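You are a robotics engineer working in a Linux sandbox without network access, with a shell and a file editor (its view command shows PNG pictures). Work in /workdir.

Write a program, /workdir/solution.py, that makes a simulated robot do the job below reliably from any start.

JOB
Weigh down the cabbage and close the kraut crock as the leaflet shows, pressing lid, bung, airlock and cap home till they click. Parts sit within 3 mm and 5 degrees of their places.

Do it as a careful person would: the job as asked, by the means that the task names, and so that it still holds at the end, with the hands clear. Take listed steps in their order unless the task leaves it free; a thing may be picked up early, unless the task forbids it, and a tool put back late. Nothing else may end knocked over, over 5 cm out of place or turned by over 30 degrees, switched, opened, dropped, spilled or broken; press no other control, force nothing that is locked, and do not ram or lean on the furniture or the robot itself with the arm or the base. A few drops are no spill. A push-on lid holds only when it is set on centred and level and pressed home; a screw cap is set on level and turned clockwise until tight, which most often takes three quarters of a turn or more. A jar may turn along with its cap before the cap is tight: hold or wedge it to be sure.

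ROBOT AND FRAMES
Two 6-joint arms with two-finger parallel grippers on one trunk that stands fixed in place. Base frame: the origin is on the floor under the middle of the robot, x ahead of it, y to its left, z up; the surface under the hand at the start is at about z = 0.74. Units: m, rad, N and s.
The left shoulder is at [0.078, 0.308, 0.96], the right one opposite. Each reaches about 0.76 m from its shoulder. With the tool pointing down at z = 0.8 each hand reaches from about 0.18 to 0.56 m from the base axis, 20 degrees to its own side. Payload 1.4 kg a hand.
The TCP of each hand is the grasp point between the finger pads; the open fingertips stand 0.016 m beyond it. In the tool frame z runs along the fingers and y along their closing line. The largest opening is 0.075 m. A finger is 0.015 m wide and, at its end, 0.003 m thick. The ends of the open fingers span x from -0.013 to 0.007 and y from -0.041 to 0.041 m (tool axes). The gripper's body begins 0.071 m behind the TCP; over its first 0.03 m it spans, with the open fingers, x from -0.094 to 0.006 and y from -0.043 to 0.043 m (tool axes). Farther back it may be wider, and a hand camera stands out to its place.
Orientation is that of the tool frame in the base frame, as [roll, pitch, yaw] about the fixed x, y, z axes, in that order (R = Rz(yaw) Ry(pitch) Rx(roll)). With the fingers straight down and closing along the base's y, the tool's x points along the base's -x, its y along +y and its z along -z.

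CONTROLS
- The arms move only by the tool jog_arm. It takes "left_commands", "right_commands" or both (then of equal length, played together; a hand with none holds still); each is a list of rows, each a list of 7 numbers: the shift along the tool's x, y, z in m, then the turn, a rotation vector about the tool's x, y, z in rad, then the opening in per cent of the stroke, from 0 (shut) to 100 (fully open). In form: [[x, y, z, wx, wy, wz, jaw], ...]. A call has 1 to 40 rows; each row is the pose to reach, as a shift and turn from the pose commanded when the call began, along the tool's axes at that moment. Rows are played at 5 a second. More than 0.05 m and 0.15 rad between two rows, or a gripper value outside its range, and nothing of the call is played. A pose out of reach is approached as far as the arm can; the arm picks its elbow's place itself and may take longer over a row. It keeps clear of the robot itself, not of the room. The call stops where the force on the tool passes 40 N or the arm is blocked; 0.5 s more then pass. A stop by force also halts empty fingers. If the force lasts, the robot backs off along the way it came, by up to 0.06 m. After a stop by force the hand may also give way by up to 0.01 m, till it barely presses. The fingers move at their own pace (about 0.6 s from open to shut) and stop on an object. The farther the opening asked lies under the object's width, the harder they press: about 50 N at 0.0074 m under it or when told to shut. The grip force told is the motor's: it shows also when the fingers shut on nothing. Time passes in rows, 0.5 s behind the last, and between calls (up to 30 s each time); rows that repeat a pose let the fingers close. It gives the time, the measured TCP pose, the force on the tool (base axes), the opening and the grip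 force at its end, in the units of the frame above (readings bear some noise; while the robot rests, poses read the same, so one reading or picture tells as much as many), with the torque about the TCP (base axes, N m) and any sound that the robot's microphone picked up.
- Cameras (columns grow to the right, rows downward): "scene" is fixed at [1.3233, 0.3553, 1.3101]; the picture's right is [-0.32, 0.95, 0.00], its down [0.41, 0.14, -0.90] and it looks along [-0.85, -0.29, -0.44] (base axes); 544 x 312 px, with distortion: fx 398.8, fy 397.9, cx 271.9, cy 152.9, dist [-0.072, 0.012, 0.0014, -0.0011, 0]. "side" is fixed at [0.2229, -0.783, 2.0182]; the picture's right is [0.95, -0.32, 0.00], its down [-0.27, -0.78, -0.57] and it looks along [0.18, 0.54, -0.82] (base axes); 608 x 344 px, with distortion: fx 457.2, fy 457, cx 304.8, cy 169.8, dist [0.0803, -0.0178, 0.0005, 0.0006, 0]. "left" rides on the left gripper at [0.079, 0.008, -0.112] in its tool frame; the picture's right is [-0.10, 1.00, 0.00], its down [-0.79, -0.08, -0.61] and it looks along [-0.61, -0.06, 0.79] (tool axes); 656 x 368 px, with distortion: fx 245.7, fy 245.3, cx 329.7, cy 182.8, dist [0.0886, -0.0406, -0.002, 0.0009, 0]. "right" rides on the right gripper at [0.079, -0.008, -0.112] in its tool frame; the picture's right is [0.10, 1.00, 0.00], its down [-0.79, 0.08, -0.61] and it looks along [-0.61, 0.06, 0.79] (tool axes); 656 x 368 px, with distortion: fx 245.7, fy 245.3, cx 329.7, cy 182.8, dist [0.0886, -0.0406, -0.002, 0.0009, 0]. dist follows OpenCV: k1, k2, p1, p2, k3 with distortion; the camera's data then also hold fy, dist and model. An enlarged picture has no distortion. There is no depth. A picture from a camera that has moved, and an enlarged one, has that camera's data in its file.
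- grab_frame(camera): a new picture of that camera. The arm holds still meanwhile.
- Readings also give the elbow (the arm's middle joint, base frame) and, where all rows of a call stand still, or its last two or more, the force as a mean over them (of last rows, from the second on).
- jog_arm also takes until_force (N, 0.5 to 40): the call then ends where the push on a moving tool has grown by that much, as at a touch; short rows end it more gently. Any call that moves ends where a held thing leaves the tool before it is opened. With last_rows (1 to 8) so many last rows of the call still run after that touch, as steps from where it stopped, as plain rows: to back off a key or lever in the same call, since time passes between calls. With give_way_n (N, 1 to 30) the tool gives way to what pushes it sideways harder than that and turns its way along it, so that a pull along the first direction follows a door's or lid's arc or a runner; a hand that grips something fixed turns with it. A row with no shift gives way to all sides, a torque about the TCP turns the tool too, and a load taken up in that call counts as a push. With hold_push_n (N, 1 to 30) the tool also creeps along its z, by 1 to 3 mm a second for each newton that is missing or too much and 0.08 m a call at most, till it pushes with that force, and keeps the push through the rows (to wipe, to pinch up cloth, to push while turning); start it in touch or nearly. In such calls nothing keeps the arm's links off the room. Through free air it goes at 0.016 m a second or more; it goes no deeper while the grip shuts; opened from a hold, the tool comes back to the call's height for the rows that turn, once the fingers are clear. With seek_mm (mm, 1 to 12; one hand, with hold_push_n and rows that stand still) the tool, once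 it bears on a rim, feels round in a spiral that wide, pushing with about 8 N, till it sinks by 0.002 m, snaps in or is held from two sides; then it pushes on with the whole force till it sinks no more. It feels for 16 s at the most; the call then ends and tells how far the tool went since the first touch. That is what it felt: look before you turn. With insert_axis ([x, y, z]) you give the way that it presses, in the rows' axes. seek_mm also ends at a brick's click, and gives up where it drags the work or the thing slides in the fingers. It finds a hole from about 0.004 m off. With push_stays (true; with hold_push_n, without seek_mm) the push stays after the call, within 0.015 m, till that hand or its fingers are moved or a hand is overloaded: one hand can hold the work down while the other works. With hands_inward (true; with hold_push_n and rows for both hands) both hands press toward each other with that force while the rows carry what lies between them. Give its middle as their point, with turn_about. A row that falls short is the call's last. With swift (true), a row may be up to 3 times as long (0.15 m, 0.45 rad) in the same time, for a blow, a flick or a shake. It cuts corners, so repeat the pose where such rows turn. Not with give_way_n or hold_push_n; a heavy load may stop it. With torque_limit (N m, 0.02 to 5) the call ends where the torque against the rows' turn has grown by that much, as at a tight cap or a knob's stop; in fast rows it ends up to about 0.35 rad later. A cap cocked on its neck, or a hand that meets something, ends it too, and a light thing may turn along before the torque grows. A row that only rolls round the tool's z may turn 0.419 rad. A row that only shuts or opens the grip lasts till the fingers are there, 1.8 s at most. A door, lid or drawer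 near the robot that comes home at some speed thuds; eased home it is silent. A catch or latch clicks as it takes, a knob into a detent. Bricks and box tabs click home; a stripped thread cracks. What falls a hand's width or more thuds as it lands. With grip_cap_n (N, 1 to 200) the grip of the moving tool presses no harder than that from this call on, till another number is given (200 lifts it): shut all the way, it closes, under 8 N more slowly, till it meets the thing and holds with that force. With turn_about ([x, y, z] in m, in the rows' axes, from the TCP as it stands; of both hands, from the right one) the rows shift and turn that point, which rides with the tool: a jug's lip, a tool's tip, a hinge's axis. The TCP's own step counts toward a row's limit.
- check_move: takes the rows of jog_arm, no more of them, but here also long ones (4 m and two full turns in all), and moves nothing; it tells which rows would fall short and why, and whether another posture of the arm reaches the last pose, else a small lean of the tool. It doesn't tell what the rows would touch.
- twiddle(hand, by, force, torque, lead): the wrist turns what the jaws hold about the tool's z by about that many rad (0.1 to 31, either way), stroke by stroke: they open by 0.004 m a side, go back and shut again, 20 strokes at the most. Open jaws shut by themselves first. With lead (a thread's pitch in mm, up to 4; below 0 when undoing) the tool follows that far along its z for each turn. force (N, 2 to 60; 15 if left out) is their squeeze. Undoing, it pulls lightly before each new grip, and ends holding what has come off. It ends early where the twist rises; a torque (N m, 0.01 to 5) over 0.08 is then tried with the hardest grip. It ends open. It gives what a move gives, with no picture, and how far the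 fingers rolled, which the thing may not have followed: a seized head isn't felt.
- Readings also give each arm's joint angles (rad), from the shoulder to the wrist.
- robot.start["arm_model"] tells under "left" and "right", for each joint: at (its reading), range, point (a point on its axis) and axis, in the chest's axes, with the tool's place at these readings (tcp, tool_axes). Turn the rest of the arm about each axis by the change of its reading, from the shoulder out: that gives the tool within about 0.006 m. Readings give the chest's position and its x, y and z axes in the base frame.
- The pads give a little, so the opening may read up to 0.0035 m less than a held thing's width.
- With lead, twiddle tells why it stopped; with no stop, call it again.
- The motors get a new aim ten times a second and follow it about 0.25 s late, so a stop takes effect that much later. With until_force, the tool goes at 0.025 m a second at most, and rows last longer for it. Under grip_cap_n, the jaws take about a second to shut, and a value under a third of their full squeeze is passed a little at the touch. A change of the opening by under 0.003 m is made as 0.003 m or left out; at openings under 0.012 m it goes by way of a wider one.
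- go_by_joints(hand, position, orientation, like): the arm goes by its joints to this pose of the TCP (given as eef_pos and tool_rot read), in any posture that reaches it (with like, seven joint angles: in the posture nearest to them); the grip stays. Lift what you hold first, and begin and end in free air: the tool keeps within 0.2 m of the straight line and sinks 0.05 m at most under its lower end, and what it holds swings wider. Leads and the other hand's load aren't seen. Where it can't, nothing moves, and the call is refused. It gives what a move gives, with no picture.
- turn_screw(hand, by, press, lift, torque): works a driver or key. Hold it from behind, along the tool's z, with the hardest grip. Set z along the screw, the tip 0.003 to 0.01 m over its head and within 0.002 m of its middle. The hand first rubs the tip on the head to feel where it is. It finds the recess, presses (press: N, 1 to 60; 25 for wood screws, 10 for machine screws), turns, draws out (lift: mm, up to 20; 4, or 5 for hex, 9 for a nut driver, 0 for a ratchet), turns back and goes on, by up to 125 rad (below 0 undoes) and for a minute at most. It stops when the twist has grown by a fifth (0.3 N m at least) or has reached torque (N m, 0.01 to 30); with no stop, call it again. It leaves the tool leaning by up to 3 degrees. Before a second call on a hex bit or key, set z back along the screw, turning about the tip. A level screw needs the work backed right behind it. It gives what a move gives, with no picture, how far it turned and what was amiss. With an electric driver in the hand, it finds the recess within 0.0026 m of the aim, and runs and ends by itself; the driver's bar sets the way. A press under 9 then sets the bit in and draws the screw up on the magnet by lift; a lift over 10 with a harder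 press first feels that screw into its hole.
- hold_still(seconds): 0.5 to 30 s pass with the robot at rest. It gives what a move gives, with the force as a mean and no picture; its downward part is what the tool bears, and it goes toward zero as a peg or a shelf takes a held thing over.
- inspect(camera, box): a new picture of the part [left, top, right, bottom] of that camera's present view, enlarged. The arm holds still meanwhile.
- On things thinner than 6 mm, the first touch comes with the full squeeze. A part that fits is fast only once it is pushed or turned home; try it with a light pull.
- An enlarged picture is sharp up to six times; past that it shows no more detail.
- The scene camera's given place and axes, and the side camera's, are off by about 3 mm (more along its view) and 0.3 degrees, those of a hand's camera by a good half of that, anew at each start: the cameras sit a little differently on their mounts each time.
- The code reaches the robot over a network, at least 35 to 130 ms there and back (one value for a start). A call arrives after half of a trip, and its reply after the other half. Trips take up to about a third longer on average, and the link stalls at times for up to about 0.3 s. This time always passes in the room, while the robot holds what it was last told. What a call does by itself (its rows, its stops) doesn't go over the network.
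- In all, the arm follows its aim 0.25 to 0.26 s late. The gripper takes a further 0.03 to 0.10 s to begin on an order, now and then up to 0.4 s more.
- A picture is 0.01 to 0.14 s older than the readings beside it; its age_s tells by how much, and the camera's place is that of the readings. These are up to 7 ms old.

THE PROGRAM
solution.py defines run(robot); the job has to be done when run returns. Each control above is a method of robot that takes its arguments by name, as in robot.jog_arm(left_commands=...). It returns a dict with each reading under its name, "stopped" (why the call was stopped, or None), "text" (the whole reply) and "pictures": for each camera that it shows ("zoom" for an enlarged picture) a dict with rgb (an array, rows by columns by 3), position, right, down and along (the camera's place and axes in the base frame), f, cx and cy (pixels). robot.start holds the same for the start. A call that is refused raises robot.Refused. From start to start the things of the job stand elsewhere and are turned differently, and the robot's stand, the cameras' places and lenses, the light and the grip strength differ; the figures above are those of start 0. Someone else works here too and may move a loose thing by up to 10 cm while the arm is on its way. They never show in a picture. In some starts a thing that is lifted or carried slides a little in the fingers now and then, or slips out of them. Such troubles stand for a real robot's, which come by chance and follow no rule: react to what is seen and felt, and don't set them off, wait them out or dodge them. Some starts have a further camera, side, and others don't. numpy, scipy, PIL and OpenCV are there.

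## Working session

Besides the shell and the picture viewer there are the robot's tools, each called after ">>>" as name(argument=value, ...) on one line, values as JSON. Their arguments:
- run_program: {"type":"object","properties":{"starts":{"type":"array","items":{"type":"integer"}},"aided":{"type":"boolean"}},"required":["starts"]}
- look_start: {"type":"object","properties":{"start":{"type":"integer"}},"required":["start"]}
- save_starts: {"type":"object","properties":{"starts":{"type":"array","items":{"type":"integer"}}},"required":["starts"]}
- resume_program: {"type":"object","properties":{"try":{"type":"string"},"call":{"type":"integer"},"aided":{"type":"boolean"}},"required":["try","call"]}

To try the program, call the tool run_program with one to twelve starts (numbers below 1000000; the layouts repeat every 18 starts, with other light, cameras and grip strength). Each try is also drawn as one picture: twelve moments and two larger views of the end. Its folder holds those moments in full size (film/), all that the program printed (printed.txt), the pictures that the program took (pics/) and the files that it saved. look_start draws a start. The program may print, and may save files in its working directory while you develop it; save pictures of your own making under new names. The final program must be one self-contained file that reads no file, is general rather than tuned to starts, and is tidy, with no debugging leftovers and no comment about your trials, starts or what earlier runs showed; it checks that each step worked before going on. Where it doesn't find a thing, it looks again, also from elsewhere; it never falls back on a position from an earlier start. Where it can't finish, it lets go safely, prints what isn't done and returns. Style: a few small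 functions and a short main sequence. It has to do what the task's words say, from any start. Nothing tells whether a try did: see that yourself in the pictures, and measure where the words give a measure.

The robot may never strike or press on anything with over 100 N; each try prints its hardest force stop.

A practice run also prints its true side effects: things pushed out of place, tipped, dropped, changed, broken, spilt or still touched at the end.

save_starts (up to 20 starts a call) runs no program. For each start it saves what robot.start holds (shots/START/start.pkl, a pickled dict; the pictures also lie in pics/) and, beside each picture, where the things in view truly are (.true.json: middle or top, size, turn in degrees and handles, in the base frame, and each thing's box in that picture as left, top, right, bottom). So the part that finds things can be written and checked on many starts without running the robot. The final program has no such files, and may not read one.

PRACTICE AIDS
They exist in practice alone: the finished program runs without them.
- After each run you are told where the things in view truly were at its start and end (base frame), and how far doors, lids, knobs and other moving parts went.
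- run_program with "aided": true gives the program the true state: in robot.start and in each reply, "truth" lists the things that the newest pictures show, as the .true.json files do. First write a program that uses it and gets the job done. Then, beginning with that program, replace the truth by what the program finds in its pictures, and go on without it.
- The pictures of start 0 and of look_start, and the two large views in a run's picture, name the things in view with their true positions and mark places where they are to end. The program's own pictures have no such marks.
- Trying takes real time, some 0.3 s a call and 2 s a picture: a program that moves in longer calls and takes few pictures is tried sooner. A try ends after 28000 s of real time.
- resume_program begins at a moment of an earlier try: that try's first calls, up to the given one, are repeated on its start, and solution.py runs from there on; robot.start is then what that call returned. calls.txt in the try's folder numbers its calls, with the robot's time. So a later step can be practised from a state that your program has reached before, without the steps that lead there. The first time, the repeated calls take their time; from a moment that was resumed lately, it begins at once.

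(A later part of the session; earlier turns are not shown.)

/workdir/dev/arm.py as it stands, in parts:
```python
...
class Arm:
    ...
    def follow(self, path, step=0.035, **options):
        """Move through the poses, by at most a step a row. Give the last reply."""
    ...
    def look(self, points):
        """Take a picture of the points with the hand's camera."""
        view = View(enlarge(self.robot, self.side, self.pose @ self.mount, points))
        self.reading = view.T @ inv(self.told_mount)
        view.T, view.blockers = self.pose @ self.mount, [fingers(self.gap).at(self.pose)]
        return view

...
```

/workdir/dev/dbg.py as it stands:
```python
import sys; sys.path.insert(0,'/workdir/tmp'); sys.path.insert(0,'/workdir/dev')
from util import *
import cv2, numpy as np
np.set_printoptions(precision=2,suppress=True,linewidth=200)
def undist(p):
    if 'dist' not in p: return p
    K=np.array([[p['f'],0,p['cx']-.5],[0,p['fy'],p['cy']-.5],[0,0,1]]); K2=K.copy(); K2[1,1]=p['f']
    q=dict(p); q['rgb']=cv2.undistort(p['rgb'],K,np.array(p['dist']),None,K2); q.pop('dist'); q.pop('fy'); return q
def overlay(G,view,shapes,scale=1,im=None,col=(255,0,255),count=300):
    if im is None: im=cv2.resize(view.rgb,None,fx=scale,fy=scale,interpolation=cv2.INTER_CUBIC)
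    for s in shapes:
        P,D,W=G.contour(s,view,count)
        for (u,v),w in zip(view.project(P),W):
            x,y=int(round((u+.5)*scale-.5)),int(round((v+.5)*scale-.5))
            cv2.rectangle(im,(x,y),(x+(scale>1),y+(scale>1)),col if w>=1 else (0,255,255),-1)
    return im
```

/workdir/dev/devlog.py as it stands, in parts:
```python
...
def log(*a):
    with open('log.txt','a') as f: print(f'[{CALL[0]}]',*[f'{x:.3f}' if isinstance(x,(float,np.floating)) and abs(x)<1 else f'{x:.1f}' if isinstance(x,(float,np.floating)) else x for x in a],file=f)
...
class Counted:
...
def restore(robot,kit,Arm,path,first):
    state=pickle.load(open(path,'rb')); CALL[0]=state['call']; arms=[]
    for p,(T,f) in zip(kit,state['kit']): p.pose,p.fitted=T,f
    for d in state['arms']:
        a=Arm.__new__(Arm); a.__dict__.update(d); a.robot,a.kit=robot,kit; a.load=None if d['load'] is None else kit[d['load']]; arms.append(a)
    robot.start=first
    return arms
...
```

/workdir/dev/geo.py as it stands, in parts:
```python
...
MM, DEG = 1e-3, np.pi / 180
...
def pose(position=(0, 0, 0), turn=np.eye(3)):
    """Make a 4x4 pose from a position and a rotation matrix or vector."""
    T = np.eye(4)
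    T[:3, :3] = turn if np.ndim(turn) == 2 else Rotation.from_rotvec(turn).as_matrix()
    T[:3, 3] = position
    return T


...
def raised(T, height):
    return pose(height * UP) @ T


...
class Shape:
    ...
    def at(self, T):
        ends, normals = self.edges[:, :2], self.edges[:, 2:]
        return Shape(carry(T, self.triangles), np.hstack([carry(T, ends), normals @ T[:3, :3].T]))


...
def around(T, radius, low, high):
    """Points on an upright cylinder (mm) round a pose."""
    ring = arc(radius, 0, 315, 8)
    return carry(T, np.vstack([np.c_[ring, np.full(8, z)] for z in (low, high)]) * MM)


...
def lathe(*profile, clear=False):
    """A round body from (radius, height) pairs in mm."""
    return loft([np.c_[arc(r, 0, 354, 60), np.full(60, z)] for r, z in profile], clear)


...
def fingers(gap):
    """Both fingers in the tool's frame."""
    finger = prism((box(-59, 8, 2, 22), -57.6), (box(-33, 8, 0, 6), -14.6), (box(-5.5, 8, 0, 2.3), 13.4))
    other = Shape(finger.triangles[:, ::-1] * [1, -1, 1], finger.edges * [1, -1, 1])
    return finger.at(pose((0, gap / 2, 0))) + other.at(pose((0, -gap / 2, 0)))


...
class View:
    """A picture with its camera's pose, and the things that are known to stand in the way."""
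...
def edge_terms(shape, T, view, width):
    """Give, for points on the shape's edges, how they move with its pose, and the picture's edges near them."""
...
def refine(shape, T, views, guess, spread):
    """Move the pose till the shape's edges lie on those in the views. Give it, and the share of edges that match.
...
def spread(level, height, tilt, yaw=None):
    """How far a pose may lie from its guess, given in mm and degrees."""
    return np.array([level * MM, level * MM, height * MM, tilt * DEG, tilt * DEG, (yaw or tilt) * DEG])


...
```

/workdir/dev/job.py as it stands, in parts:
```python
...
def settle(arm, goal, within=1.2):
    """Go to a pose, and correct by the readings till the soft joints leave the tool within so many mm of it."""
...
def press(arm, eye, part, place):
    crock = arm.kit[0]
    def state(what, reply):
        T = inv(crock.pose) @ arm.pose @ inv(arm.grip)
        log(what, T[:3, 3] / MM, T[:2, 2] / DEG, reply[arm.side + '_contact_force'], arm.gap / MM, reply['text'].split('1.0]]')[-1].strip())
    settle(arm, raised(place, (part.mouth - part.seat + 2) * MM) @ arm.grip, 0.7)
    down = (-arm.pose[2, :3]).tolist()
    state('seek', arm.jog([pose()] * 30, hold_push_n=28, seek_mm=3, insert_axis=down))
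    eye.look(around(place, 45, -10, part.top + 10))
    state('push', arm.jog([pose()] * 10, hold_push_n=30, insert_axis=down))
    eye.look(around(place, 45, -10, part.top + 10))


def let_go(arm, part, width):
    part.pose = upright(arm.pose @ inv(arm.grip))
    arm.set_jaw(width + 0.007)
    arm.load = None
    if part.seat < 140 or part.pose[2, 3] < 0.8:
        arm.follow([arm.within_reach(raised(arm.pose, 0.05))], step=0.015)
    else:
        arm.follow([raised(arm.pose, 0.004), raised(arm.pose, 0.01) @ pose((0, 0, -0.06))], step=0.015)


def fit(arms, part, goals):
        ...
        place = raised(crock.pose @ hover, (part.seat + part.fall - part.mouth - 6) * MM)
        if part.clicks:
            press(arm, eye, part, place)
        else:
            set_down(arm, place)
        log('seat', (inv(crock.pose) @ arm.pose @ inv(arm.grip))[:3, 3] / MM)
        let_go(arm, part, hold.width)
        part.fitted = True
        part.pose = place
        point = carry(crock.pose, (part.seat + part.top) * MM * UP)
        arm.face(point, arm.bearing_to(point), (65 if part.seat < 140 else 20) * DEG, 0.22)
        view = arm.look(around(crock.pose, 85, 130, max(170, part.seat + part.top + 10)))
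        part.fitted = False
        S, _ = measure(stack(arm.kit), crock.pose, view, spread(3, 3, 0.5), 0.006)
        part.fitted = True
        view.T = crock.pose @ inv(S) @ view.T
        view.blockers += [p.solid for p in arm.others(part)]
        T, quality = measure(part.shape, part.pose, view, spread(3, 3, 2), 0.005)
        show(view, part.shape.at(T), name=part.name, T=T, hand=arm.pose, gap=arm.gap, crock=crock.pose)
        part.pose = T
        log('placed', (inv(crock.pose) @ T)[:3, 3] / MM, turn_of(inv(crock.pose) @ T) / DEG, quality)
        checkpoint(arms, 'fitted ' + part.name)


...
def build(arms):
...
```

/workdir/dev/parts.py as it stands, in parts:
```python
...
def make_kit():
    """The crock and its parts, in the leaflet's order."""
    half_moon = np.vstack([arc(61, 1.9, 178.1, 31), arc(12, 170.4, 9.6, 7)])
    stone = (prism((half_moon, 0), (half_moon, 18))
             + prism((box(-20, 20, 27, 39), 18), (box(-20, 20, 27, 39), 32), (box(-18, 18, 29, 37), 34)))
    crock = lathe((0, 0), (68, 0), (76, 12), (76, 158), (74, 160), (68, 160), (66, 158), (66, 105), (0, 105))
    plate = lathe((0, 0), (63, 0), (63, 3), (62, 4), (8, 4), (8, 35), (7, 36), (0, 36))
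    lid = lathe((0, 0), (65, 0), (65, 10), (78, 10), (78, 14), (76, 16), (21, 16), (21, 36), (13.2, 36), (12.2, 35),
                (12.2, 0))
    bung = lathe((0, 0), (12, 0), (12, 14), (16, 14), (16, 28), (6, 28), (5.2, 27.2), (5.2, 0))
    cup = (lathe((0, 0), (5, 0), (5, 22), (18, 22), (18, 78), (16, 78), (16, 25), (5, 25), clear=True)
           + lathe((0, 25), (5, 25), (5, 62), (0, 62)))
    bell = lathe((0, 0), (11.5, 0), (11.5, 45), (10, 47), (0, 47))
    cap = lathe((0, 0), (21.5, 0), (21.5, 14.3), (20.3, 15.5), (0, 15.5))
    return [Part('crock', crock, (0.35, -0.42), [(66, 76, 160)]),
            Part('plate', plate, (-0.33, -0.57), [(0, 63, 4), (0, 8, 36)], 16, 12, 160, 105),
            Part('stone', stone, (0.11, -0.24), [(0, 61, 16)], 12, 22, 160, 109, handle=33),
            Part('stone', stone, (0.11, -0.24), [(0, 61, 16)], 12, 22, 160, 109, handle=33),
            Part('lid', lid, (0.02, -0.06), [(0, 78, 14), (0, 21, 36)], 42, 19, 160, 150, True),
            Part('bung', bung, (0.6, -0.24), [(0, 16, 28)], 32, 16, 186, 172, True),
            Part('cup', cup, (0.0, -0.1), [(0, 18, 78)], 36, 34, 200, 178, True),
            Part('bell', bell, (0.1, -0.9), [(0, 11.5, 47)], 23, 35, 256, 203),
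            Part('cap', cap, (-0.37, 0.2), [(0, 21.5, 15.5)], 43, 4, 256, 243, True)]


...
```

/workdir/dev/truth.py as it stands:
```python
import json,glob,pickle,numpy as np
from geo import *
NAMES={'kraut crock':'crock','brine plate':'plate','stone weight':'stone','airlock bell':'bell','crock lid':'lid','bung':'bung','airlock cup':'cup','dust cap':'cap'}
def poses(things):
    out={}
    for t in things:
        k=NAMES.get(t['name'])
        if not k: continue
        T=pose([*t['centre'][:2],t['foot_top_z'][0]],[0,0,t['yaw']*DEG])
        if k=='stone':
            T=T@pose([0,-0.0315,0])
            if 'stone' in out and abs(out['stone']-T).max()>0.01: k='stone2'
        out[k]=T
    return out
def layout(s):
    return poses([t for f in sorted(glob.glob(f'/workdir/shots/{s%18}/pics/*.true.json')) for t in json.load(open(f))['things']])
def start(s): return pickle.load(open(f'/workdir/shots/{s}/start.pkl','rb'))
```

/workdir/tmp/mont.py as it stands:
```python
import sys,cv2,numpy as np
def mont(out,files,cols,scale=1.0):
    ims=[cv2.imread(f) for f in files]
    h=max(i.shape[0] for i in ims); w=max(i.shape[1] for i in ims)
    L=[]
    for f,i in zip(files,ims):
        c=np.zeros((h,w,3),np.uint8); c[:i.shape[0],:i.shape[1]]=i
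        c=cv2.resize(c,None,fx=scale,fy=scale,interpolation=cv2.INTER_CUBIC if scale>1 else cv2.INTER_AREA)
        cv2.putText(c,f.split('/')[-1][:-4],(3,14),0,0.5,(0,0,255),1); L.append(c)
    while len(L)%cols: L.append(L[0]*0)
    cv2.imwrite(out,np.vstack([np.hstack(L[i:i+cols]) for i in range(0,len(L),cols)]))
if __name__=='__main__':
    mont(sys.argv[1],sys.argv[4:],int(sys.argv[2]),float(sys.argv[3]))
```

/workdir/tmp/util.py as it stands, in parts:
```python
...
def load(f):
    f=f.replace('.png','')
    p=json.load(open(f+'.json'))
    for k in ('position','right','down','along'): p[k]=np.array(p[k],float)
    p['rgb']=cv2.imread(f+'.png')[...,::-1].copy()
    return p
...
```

```bash
cd /workdir && cat runs/016_start1/log.txt | cut -c1-220; ls runs/016_start1 | head -120
```

```text
[43] plan plate left 45.0 0.016 5.3 [521.4 -32.1 845. ]
[46] sight plate [ 2.77  0.98 -0.69] [0.28 0.09 0.34] 0.804 0.080
[48] sight plate [ 0.18 -0.01  0.35] [ 0.25 -0.03 -0.41] 0.782 0.057
[51]  settle 1 [-0.82  0.41  0.36]
[52] grip plate 14.8 37.9 [-0.1   0.1  -0.17]
[54] sight plate [ 0.78 -0.38  0.44] [0.41 0.29 0.74] 0.579 0.184
[54] checkpoint holding plate
[56]  stack left [0.15 0.23 1.22] [-0.1  -0.08 -0.  ] 0.756
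[56]  held [-0.31  0.14 -0.25] [-0.33 -0.12  0.29] 0.649 miss [-0.64  1.42 -0.39] [-0.06 -0.07  0.99]
[60]  settle 3 [-0.31 -0.16 -1.13]
[61]  stack left [-0.23 -0.77  0.46] [-0.1 -0.1 -0. ] 0.768
[61]  held [-0.28  0.01  0.09] [-0.11  0.11  0.16] 0.644 miss [-0.35  0.66 -1.51] [-0.03  0.08  0.19]
[61] checkpoint aligned plate
[65]  settle 0 [-0.02 -0.32 -0.7 ]
[65] seat [ -0.    -0.32 105.11]
[69] placed [ -0.2    0.33 105.12] [  0.21  -0.39 -34.79] 0.836
[69] checkpoint fitted plate
[69] plan stone left 35.0 0.012 4.3 [521.32 -32.61 850.68]
[71] sight stone [-0.2   0.16  0.5 ] [-0.43  0.31  0.08] 0.594 0.133
[73] sight stone [0.73 0.09 0.2 ] [-0.49  0.23  0.06] 0.619 0.106
[75]  settle 0 [ 0.82 -0.13  1.03]
[76] grip stone 11.6 35.9 [0.35 0.08 0.79]
[78] sight stone [ 0.84 -0.73  0.18] [-0.6   0.06  0.15] 0.628 0.112
[78] checkpoint holding stone
[80]  stack left [1.01 1.74 0.76] [-0.02 -0.09 -0.  ] 0.818
[80]  held [ 0.67 -0.33 -0.  ] [-0.72 -0.72  0.62] 0.565 miss [-2.9  -1.2  -0.24] [-0.59 -0.33  0.39]
[84]  settle 3 [ 0.88 -0.05  0.76]
[85]  stack left [ 0.07  0.38 -0.69] [ 0.04 -0.07  0.01] 0.830
[85]  held [-0.3  -0.19 -0.17] [ 0.01 -0.47  0.17] 0.569 miss [ 0.34 -0.64  1.27] [-0.   -0.43 -0.06]
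[85] checkpoint aligned stone
[93]  settle 4 [ 0.38 -0.14 -0.68]
[93] seat [  0.44  -0.12 109.11]
[97] placed [ -1.23   1.23 108.39] [-1.52  0.37 -1.38] 0.779
[97] checkpoint fitted stone
[97] plan stone left 0.000 0.012 5.8 [301.53   6.44 741.75]
[99] sight stone [-1.04 -1.38 -0.13] [-0.59  0.3  -0.1 ] 0.731 0.121
[101] sight stone [ 0.52  0.09 -0.3 ] [-0.56  0.4   0.2 ] 0.721 0.110
[104]  settle 1 [-0.04  0.11  0.22]
[105] grip stone 11.6 47.0 [ 0.68  0.69 -0.03]
[107] sight stone [-0.17 -0.39  0.65] [-1.63  0.8  -0.16] 0.775 0.117
[107] checkpoint holding stone
[111]  settle 0 [0.47 0.45 0.44]
[113] plan stone right 30.0 0.012 3.7 [522.4  -30.49 850.75]
[116] sight stone [ 1.01 -0.25 -1.56] [0.37 0.75 1.13] 0.613 0.043
[118] sight stone [-0.32  0.01 -0.33] [ 0.4   0.57 -0.1 ] 0.586 0.041
[122]  settle 2 [ 0.42  0.88 -0.56]
[123] grip stone 11.3 41.3 [ 0.22  0.08 -0.65]
[125] sight stone [-0.35  1.71  0.47] [1.77 0.79 0.17] 0.613 0.040
[125] checkpoint holding stone
[127]  stack right [-0.98 -2.35 -0.01] [-0.01 -0.01 -0.  ] 0.840
[127]  held [-0.04 -0.08  0.25] [ 0.01  0.02 -0.23] 0.636 miss [-2.34  4.31  0.88] [0.35 0.54 0.02]
[128]  settle 0 [ 0.23  1.   -0.19]
[129]  stack right [ 0.67 -0.91 -0.07] [-0.05 -0.03 -0.  ] 0.832
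[129]  held [0.24 0.   0.14] [ 0.08  0.1  -0.06] 0.639 miss [-0.06  1.98  0.09] [ 0.18  0.01 -0.19]
[130]  settle 0 [-0.53 -0.52 -0.71]
[131]  stack right [ 0.23 -0.63  0.02] [-0.03 -0.01 -0.  ] 0.842
[131]  held [0.01 0.38 0.08] [-0.03  0.03 -0.08] 0.642 miss [-0.62  0.57 -0.57] [ 0.11  0.04 -0.32]
[131] checkpoint aligned stone
[137]  settle 2 [-0.57 -0.3   0.03]
[137] seat [ -0.61  -0.43 109.72]
[141] placed [ -1.23  -0.82 108.54] [  -0.85    1.85 -179.48] 0.821
[141] checkpoint fitted stone
[141] plan lid right 45.0 0.042 5.7 [522.32 -34.39 891.69]
[143] sight lid [ 1.11 -4.12  1.92] [-0.4   0.09 -0.76] 0.804 0.016
[145] sight lid [0.39 0.41 0.38] [-0.4   0.06 -0.62] 0.847 0.016
[148]  settle 1 [ 0.61  0.34 -0.78]
[149] grip lid 40.6 44.4 [ 0.7   1.54 -0.67]
[151] sight lid [-0.38  1.69  0.08] [-0.46  0.26  0.35] 0.603 0.014
[151] checkpoint holding lid
[154]  stack right [-0.26  0.45 -0.14] [-0.03 -0.02  0.01] 0.848
[155]  stack left [ 0.37  1.43 -2.57] [-0.11 -0.04 -0.  ] 0.744
[155]  held [-0.06 -0.03  0.22] [ 0.09 -0.44 -0.16] 0.521 miss [ 1.48 -1.54 -1.95] [-0.67 -0.46 -0.15]
[157]  settle 1 [ 0.39 -0.33  0.04]
[158]  stack right [ 0.17 -0.59  0.26] [-0.03 -0.02  0.  ] 0.856
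[159]  stack left [ 0.16  1.97 -2.87] [-0.05 -0.06 -0.  ] 0.763
[159]  held [0.02 0.27 0.33] [ 0.07  0.04 -0.11] 0.495 miss [0.25 0.54 0.1 ] [0.09 0.02 0.03]
[159] checkpoint aligned lid
[163]  settle 3 [-0.07 -0.29  0.28]
[164] seek [ -0.01   3.27 149.26] [-3.12 -0.17] [-4.6, -3.2, 8.6] 40.3 
[166] push [  0.49   0.76 139.1 ] [-3.63  0.13] [-17.0, -8.9, 27.9] 40.3 heard: snap
[167] seat [  0.49   0.76 139.1 ]
[171] placed [ -0.55  -0.17 154.07] [-0.02 -0.22 31.06] 0.593
[171] checkpoint fitted lid
calls.txt
cp_107.pkl
cp_125.pkl
cp_131.pkl
cp_141.pkl
cp_151.pkl
cp_159.pkl
cp_171.pkl
cp_54.pkl
cp_61.pkl
cp_69.pkl
cp_78.pkl
cp_85.pkl
cp_97.pkl
film
film.png
log.txt
moves.pkl
pics
printed.txt
replies.txt
solution.py
v046_001.jpg
v048_002.jpg
v054_003.jpg
v056_004.jpg
v056_005.jpg
v061_006.jpg
v061_007.jpg
v069_008.jpg
v071_009.jpg
v073_010.jpg
v078_011.jpg
v080_012.jpg
v080_013.jpg
v085_014.jpg
v085_015.jpg
v097_016.jpg
v099_017.jpg
v101_018.jpg
v107_019.jpg
v116_020.jpg
v118_021.jpg
v125_022.jpg
v127_023.jpg
v127_024.jpg
v129_025.jpg
v129_026.jpg
v131_027.jpg
v131_028.jpg
v141_029.jpg
v143_030.jpg
v145_031.jpg
v151_032.jpg
v154_033.jpg
v155_034.jpg
v155_035.jpg
v155_036.jpg
v158_037.jpg
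v159_038.jpg
v159_039.jpg
v159_040.jpg
v171_041.jpg
views.pkl
```

```bash
cd /workdir && ls start0/pics shots/0/pics; cat shots/0/pics/*scene*.true.json | python3 -c "
import json,sys
d=json.load(sys.stdin)
for t in d['things']: print({k:v for k,v in t.items() if k!='box'})"; ls pics | head -30; cat tmp/u4.py
```

```text
shots/0/pics:
000_left.json
000_left.png
000_left.true.json
000_right.json
000_right.png
000_right.true.json
000_scene.json
000_scene.png
000_scene.true.json
000_side.json
000_side.png
000_side.true.json

start0/pics:
000_left.json
000_left.png
000_right.json
000_right.png
000_scene.json
000_scene.png
000_side.json
000_side.png
{'name': 'kraut crock', 'centre': [0.554, 0.012, 0.82], 'size': [0.152, 0.152, 0.16], 'yaw': -135.0, 'tilt': 0, 'foot_top_z': [0.74, 0.9]}
{'name': 'brine plate', 'centre': [0.625, 0.265, 0.762], 'size': [0.126, 0.126, 0.036], 'yaw': -90.0, 'tilt': 0, 'foot_top_z': [0.744, 0.78]}
{'name': 'stone weight', 'centre': [0.47, 0.351, 0.761], 'size': [0.122, 0.06, 0.034], 'yaw': 0.0, 'tilt': 0, 'foot_top_z': [0.744, 0.778]}
{'name': 'stone weight', 'centre': [0.47, 0.241, 0.761], 'size': [0.122, 0.06, 0.034], 'yaw': 0.0, 'tilt': 0, 'foot_top_z': [0.744, 0.778]}
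{'name': 'airlock bell', 'centre': [0.491, -0.308, 0.767], 'size': [0.023, 0.023, 0.047], 'yaw': -176.0, 'tilt': 0, 'foot_top_z': [0.744, 0.791]}
{'name': 'crock lid', 'centre': [0.598, -0.253, 0.762], 'size': [0.156, 0.156, 0.036], 'yaw': -86.0, 'tilt': 0, 'foot_top_z': [0.744, 0.78]}
{'name': 'bung', 'centre': [0.464, -0.197, 0.758], 'size': [0.032, 0.032, 0.028], 'yaw': -86.0, 'tilt': 0, 'foot_top_z': [0.744, 0.772]}
{'name': 'airlock cup', 'centre': [0.459, -0.267, 0.783], 'size': [0.036, 0.036, 0.078], 'yaw': -86.0, 'tilt': 0, 'foot_top_z': [0.744, 0.822]}
{'name': 'dust cap', 'centre': [0.521, -0.388, 0.752], 'size': [0.043, 0.043, 0.016], 'yaw': -86.0, 'tilt': 0, 'foot_top_z': [0.744, 0.759]}
{'name': 'crock weights tray', 'centre': [0.555, 0.305, 0.747], 'size': [0.29, 0.34, 0.014], 'yaw': -90.0, 'tilt': 0, 'foot_top_z': [0.74, 0.754]}
import sys; sys.path.insert(0,'/workdir/dev')
from dbg import *
from plan import *
from truth import *
import time
class R: pass
def desc(h): 
    T=h.place@h.grip; return f"{np.degrees(bearing(T[:3,2]-T[:3,0])-h.arm.bearing_to(T[:3,3])+np.pi)%360-180:.0f}"
for s in (map(int,sys.argv[1:]) if sys.argv[1:] else range(18)):
    r=R(); r.start=start(s); P=layout(s); kit=make_kit(); arms=[Arm(r,h,kit) for h in('left','right')]
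    for p,k in zip(kit,'crock plate stone stone2 lid bung cup bell cap'.split()): p.pose=P[k]
    line=f'{s:2d}'; t=time.time()
    for i,p in enumerate(kit[1:],1):
        g=raised(kit[0].pose,(p.seat+p.fall)*MM); goals=[g,g@spin(2,np.pi)] if i==2 else [kit[2].pose@spin(2,np.pi)] if i==3 else [g]
        line+=f'|{p.name[:2]} '
        for _ in range(3):
            try: c,a,b=plan(arms,p,goals)
            except Trouble: line+='NONE'; p.pose=g; break
            line+=f"{a.arm.side[0].upper()}{np.degrees(np.arccos(-a.grip[2,2])):.0f}{'w' if a.width>p.width*MM else ''}({desc(a)},{desc(b)}){c:.0f} "
            p.pose=b.place
            if p.pose[2,3]>0.8: p.pose=raised(p.pose,-p.fall*MM); break
    print(line,f'{time.time()-t:.0f}s')
```

```bash
cd /workdir && python3 tmp/mont.py tmp/m.png 2 1 runs/016_start1/v151_032.jpg runs/016_start1/v159_039.jpg runs/016_start1/v159_040.jpg runs/016_start1/v171_041.jpg; ls runs/016_start1/pics | tail; ls runs/016_start1/film
```

```text
188_zoom.json
188_zoom.png
189_zoom.json
189_zoom.png
196_zoom.json
196_zoom.png
198_zoom.json
198_zoom.png
202_zoom.json
202_zoom.png
00_0s.png
01_21s.png
02_42s.png
03_54s.png
04_89s.png
05_115s.png
06_139s.png
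07_167s.png
08_203s.png
09_228s.png
10_267s.png
11_314s.png
```

View /workdir/tmp/m.png

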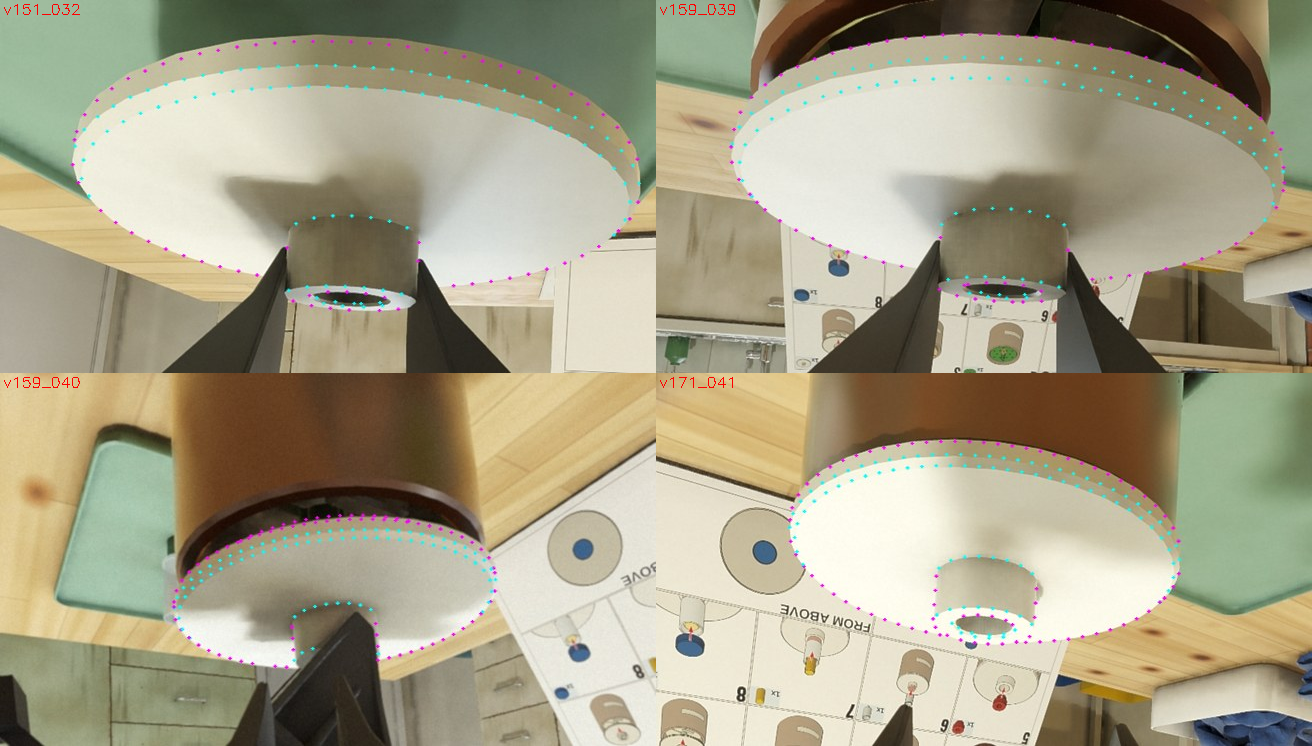

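```bash
cd /workdir && grep -A22 '^\[164\]' runs/016_start1/replies.txt | cut -c1-250 | head -60; tail -30 runs/016_start1/printed.txt; cat tmp/w1.py | head -60
```

```text
[164] jog_arm {'right_commands': 30, 'hold_push_n': 28, 'seek_mm': 3, 'insert_axis': [0.7020991839638093, -0.008422472384238332, 0.7120293518081189]} 
 t: 305.2
left_eef_pos: [0.4439, 0.0481, 1.0076]
left_tool_rot: [3.108, 0.813, 2.175]
left_contact_force: [-1.9, 0.5, 0.9]
left_mean force: [-0.25, 0.11, 0.34]
left_moment: [-0.01, 0.01, 0.0]
left_finger_gap: 0.0186
left_finger_force: 0.0
left_joint angles: [0.503, 0.194, 0.0, 1.665, 0.513, 1.272, -0.326]
left_elbow: [0.122, 0.2659, 1.219]
right_eef_pos: [0.5174, -0.0295, 0.9282]
right_tool_rot: [-3.12, 0.838, -2.876]
right_contact_force: [-4.6, -3.2, 8.6]
right_mean force: [-3.79, -1.16, 6.63]
right_moment: [-0.06, -0.21, 0.09]
right_finger_gap: 0.0403
right_finger_force: 43.3
right_joint angles: [0.599, 0.499, 0.0, 1.587, 0.253, 1.836, 0.229]
right_elbow: [0.1809, -0.2182, 1.192]
right joints allow a turn about the tool's z of: [1.745, -0.175]
the right tool went since the first touch: [0.0003, 0.0004, -0.0004]
chest position: [-0.0002, -0.0001, 0.9599]
no arm can bring the bung to its place
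import sys; sys.path.insert(0,'/workdir/dev')
from dbg import *
from kin import *
from truth import *
def rd(o,h): return pose(o[h+'_eef_pos'],Rotation.from_euler('xyz',o[h+'_tool_rot']).as_matrix())
def moves(d):
    L=[]
    with open(d+'/moves.pkl','rb') as f:
        while True:
            try: L.append(pickle.load(f))
            except EOFError: return L
if __name__=='__main__':
  d=sys.argv[1]; L=moves(d); S=start(int(d.split('start')[1])%18)
  for h,sy in(('left',1),('right',-1))[:int(sys.argv[2])]:
    base=np.array([.06,.3*sy,.96]); first=next(o for n,k,kw,o in L if h+'_commands' not in kw) if h=='right' else S
    cmd=rd(first,h); M=cmd; qc=q=inverse(base,cmd)[0]
    for n,k,kw,o in L:
        if h+'_commands' not in kw: continue
        r=kw[h+'_commands'][-1]; cmd=cmd@pose(r[:3],r[3:6]); M2=rd(o,h)
        q2,qc2=inverse(base,M2)[0],inverse(base,cmd)[0]
        f=lambda v:' '.join(f'{x:6.1f}' for x in v)
        print(n,'dcmd',f((qc2-qc)*1e3),'| off',f((q2-qc2)*1e3),'| err',f((M2-M@pose(r[:3],r[3:6]))[:3,3]*1e3))
        q,qc,M=q2,qc2,M2
```

```bash
cd /workdir && grep -A50 '^\[164\]' runs/016_start1/replies.txt | sed -n '22,51p'| cut -c1-250; sed -n '185,202p' runs/016_start1/calls.txt | cut -c1-200
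cat > tmp/fitshape.py <<'EOF'
import sys; sys.path.insert(0,'/workdir/dev')
from dbg import *
from parts import *
import pickle
def views(d):
    L=[]
    with open(f'/workdir/runs/{d}/views.pkl','rb') as f:
        while True:
            try: L.append(pickle.load(f))
            except EOFError: return L
def mk(v):
    T=v['T']; w=View(dict(position=T[:3,3],right=T[:3,0],down=T[:3,1],along=T[:3,2],f=v['f'],cx=v['centre'][0]+.5,cy=v['centre'][1]+.5,rgb=cv2.imdecode(v['jpg'],1)))
    i=v['info']
    if 'hand' in i: w.blockers=[fingers(i['gap']).at(i['hand'])]
    return w
def cost(shape,T,w):
    J,wt,off,clear=edge_terms(shape,T,w,1.5)
    return np.average((clear*np.exp(-.5*(off/1.3)**2)).max(1),weights=wt)
def fit(make,p0,data,rounds=4,sp=spread(3,3,1.5)):
    p=np.array(p0,float)
    for r in range(rounds):
        data=[(w,refine(make(*p),T,[w],T,sp)[0]) for w,T in data]
        sc=lambda p:np.mean([cost(make(*p),T,w) for w,T in data])
        best=sc(p)
        for i in range(len(p)):
            for d in (1,-1,.4,-.4):
                q=p.copy(); q[i]+=d; s=sc(q)
                if s>best: best,p=s,q
        print(r,p,round(best,3),[round(cost(make(*p),T,w),2) for w,T in data])
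    return p,data
EOF
cat > tmp/f1.py <<'EOF'
from fitshape import *
V=[v for v in views('016_start1') if v['info'].get('name')=='lid']
data=[(mk(v),v['info']['T']) for v in V]
def make(r,z1,z2,r2,z3,rb,rh): return lathe((0,0),(65,0),(65,z1),(r,z1),(r,z2),(r2,z3),(rb,z3),(rb,36),(rh+1,36),(rh,35),(rh,0))
p,data=fit(make,[78,9,14,76,16,21,12.2],data)
ims=[overlay(__import__('geo'),w,[make(*p).at(T)]) for w,T in data]
for i,im in enumerate(ims): cv2.imwrite(f'/workdir/tmp/o{i}.png',im[...,::-1])
EOF
cd tmp && python3 f1.py && python3 mont.py m.png 2 1 o0.png o1.png o2.png o7.png
```

```text
the right tool went since the first touch: [0.0003, 0.0004, -0.0004]
chest position: [-0.0002, -0.0001, 0.9599]
chest axes: [[1.0, 0.0, 0.0003], [0.0, 1.0, 0.0001], [-0.0003, -0.0001, 1.0]]
[166] jog_arm {'right_commands': 10, 'hold_push_n': 30, 'insert_axis': [0.7020991839638093, -0.008422472384238332, 0.7120293518081189]} 
 t: 308.0
left_eef_pos: [0.4439, 0.0481, 1.0076]
left_tool_rot: [3.108, 0.813, 2.175]
left_contact_force: [-0.6, -0.4, 0.3]
left_mean force: [0.0, 0.01, 0.27]
left_moment: [0.03, 0.05, 0.0]
left_finger_gap: 0.0186
left_finger_force: 0.1
left_joint angles: [0.503, 0.194, 0.0, 1.665, 0.513, 1.272, -0.326]
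left_elbow: [0.122, 0.2659, 1.219]
right_eef_pos: [0.5176, -0.0318, 0.918]
right_tool_rot: [-3.109, 0.845, -2.871]
right_contact_force: [-17.0, -8.9, 27.9]
right_mean force: [-15.09, -8.36, 24.52]
right_moment: [0.28, 0.14, 0.16]
right_finger_gap: 0.0403
right_finger_force: 42.9
right_joint angles: [0.599, 0.504, 0.0, 1.625, 0.202, 1.847, 0.223]
right_elbow: [0.1821, -0.217, 1.191]
right joints allow a turn about the tool's z of: [1.745, -0.175]
chest position: [-0.0009, -0.0003, 0.9598]
chest axes: [[1.0, 0.0, 0.001], [0.0, 1.0, 0.0002], [-0.001, -0.0002, 1.0]]
heard: snap
[168] jog_arm {'right_commands': 2} 
 t: 309.4
left_eef_pos: [0.4439, 0.0481, 1.0076]
0 [78.   9.  14.  76.  16.  21.  11.6] 0.799 [np.float64(0.85), np.float64(0.88), np.float64(0.83), np.float64(0.78), np.float64(0.74), np.float64(0.76), np.float64(0.71), np.float64(0.84)]
1 [78.   9.  14.  76.  16.  21.  11.6] 0.8 [np.float64(0.86), np.float64(0.88), np.float64(0.83), np.float64(0.79), np.float64(0.74), np.float64(0.76), np.float64(0.71), np.float64(0.84)]
2 [78.   9.  14.  76.  16.  21.  11.6] 0.801 [np.float64(0.86), np.float64(0.88), np.float64(0.83), np.float64(0.79), np.float64(0.74), np.float64(0.76), np.float64(0.71), np.float64(0.84)]
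3 [78.   9.  14.  76.  16.  21.  11.6] 0.801 [np.float64(0.86), np.float64(0.88), np.float64(0.83), np.float64(0.79), np.float64(0.74), np.float64(0.76), np.float64(0.71), np.float64(0.84)]
```

View /workdir/tmp/m.png

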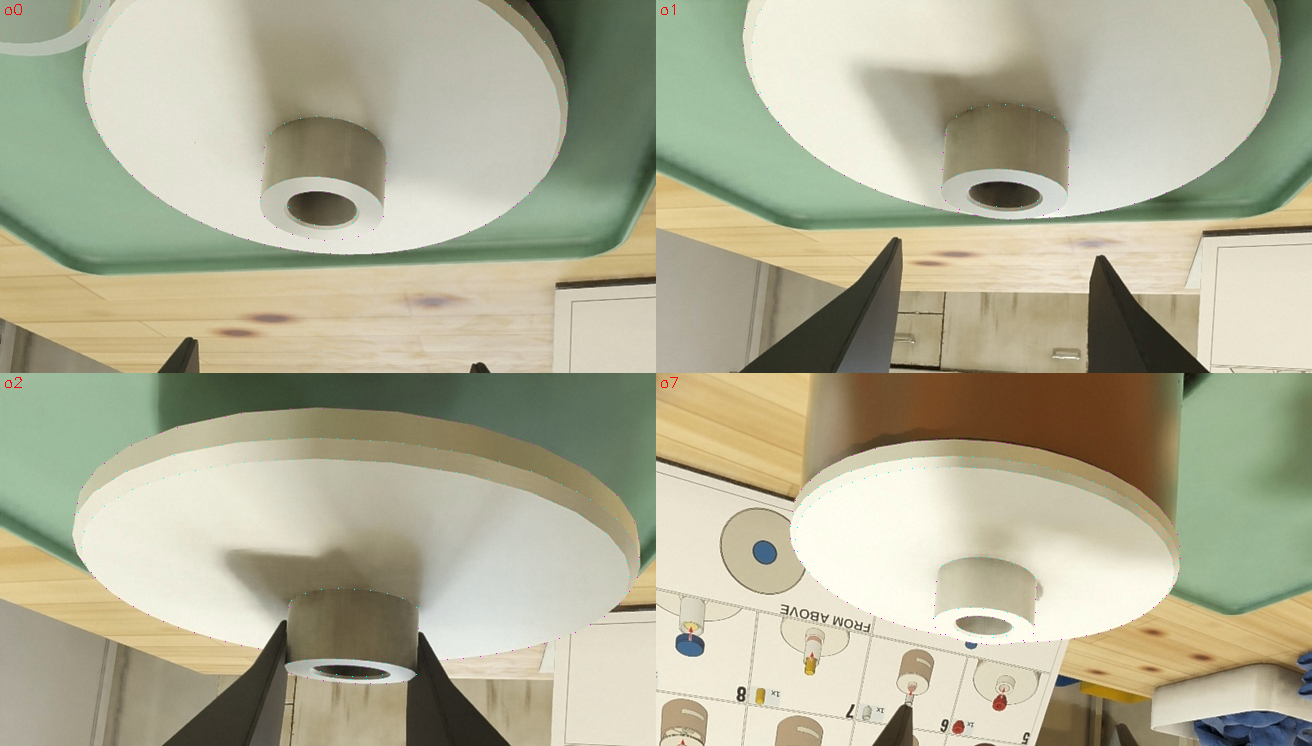

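```bash
cd /workdir && python3 - <<'EOF'
import re
p='dev/parts.py'; s=open(p).read()
s=s.replace("""    lid = lathe((0, 0), (65, 0), (65, 10), (78, 10), (78, 14), (76, 16), (21, 16), (21, 36), (13.2, 36), (12.2, 35),
                (12.2, 0))""","""    lid = lathe((0, 0), (65, 0), (65, 9), (78, 9), (78, 14), (76, 16), (21, 16), (21, 36), (12, 36), (12, 0))""")
s=s.replace("42, 19, 160, 150, True","42, 19, 160, 151, True").replace("32, 16, 186, 172, True","32, 17, 187, 173, True").replace("36, 34, 200, 178, True","36, 34, 201, 179, True").replace("23, 35, 256, 203","23, 35, 257, 204").replace("43, 4, 256, 243, True","43, 4, 257, 244, True")
open(p,'w').write(s)
p='dev/job.py'; s=open(p).read()
a=s.index("    settle(arm, raised(place, (part.mouth - part.seat + 2)"); b=s.index("def let_go")
s=s[:a]+"""    settle(arm, raised(place, (part.mouth - part.seat + 2) * MM) @ arm.grip, 0.7)
    for h in np.arange(part.mouth - part.seat - 2, 0, -4):
        state('down', arm.follow([raised(place, h * MM) @ arm.grip], step=0.004))
    down = (-arm.pose[2, :3]).tolist()
    for f in (8, 14, 20, 26, 30, 30):
        reply = arm.jog([pose()] * 8, hold_push_n=f, give_way_n=2, insert_axis=down)
        state(f'push {f}', reply)
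        if 'heard' in reply['text']:
            break
    eye.look(around(place, 45, -10, part.top + 10))
    state('back', arm.follow([place @ arm.grip]))


"""+s[b:]
s=s.replace("        part.pose = T\n        log('placed'","        part.pose = pose((*T[:2, 3], place[2, 3] - part.fall * MM), place[:3, :3])\n        log('placed'")
s=s.replace("        part.pose = place\n","        part.pose = raised(place, -part.fall * MM)\n")
open(p,'w').write(s)
EOF
cat > solution.py <<'EOF'
import sys; sys.path.insert(0,'/workdir/dev')
from devlog import *
from job import *
import truth, job
def run(robot):
    robot=Counted(robot); kit=make_kit()
    arms=restore(robot,kit,Arm,'/workdir/runs/016_start1/cp_141.pkl',truth.start(1))
    try: build(arms)
    except Trouble as e: print(e)
EOF
sed -n '138,144p' runs/016_start1/calls.txt | cut -c1-150
```

```text
138 249.1 s jog_arm
139 250.7 s jog_arm
140 253.3 s jog_arm
141 253.4 s inspect
142 257.8 s jog_arm
143 257.9 s inspect
144 259.7 s jog_arm
```

>>> resume_program(try="016_start1", call=141)

```text
start 1: the program ran to its end; ended at 563 s after 192 calls; force stops 2, the hardest at 46 N; side effects: none; picture: runs/017_start1/film.png
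truly, at the start (base frame, m): kraut crock middle [0.521, -0.032, 0.82], turned -1.0 degrees; brine plate middle [0.632, 0.206, 0.762], turned -88.0 degrees; stone weight middle [0.474, 0.287, 0.761], turned 2.0 degrees; stone weight middle [0.477, 0.177, 0.761], turned 2.0 degrees; airlock bell middle [0.544, -0.333, 0.767], turned -122.0 degrees; crock lid middle [0.67, -0.275, 0.762], turned -90.0 degrees; bung middle [0.54, -0.21, 0.758], turned -90.0 degrees; airlock cup middle [0.53, -0.28, 0.783], turned -90.0 degrees; dust cap middle [0.585, -0.405, 0.752], turned -90.0 degrees; airlock parts tray middle [0.605, -0.305, 0.751], turned -90.0 degrees; crock weights tray middle [0.56, 0.244, 0.747], turned -88.0 degrees
truly, at the end (base frame, m): kraut crock middle [0.517, -0.034, 0.82], turned -2.0 degrees; brine plate middle [0.518, -0.033, 0.863], turned -126.0 degrees; stone weight middle [0.522, -0.065, 0.866], turned 178.0 degrees; stone weight middle [0.521, 0.001, 0.866], turned -3.0 degrees; airlock bell middle [0.688, 0.177, 0.767], turned -76.0 degrees; crock lid middle [0.517, -0.034, 0.909], turned -61.0 degrees; bung middle [0.517, -0.034, 0.928], turned -60.0 degrees; airlock cup middle [0.514, -0.035, 0.959], turned -67.0 degrees; dust cap middle [0.594, -0.098, 0.748], turned 90.0 degrees; crock weights tray middle [0.56, 0.244, 0.747], turned -88.0 degrees; airlock parts tray middle [0.605, -0.305, 0.751], turned -90.0 degrees
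```

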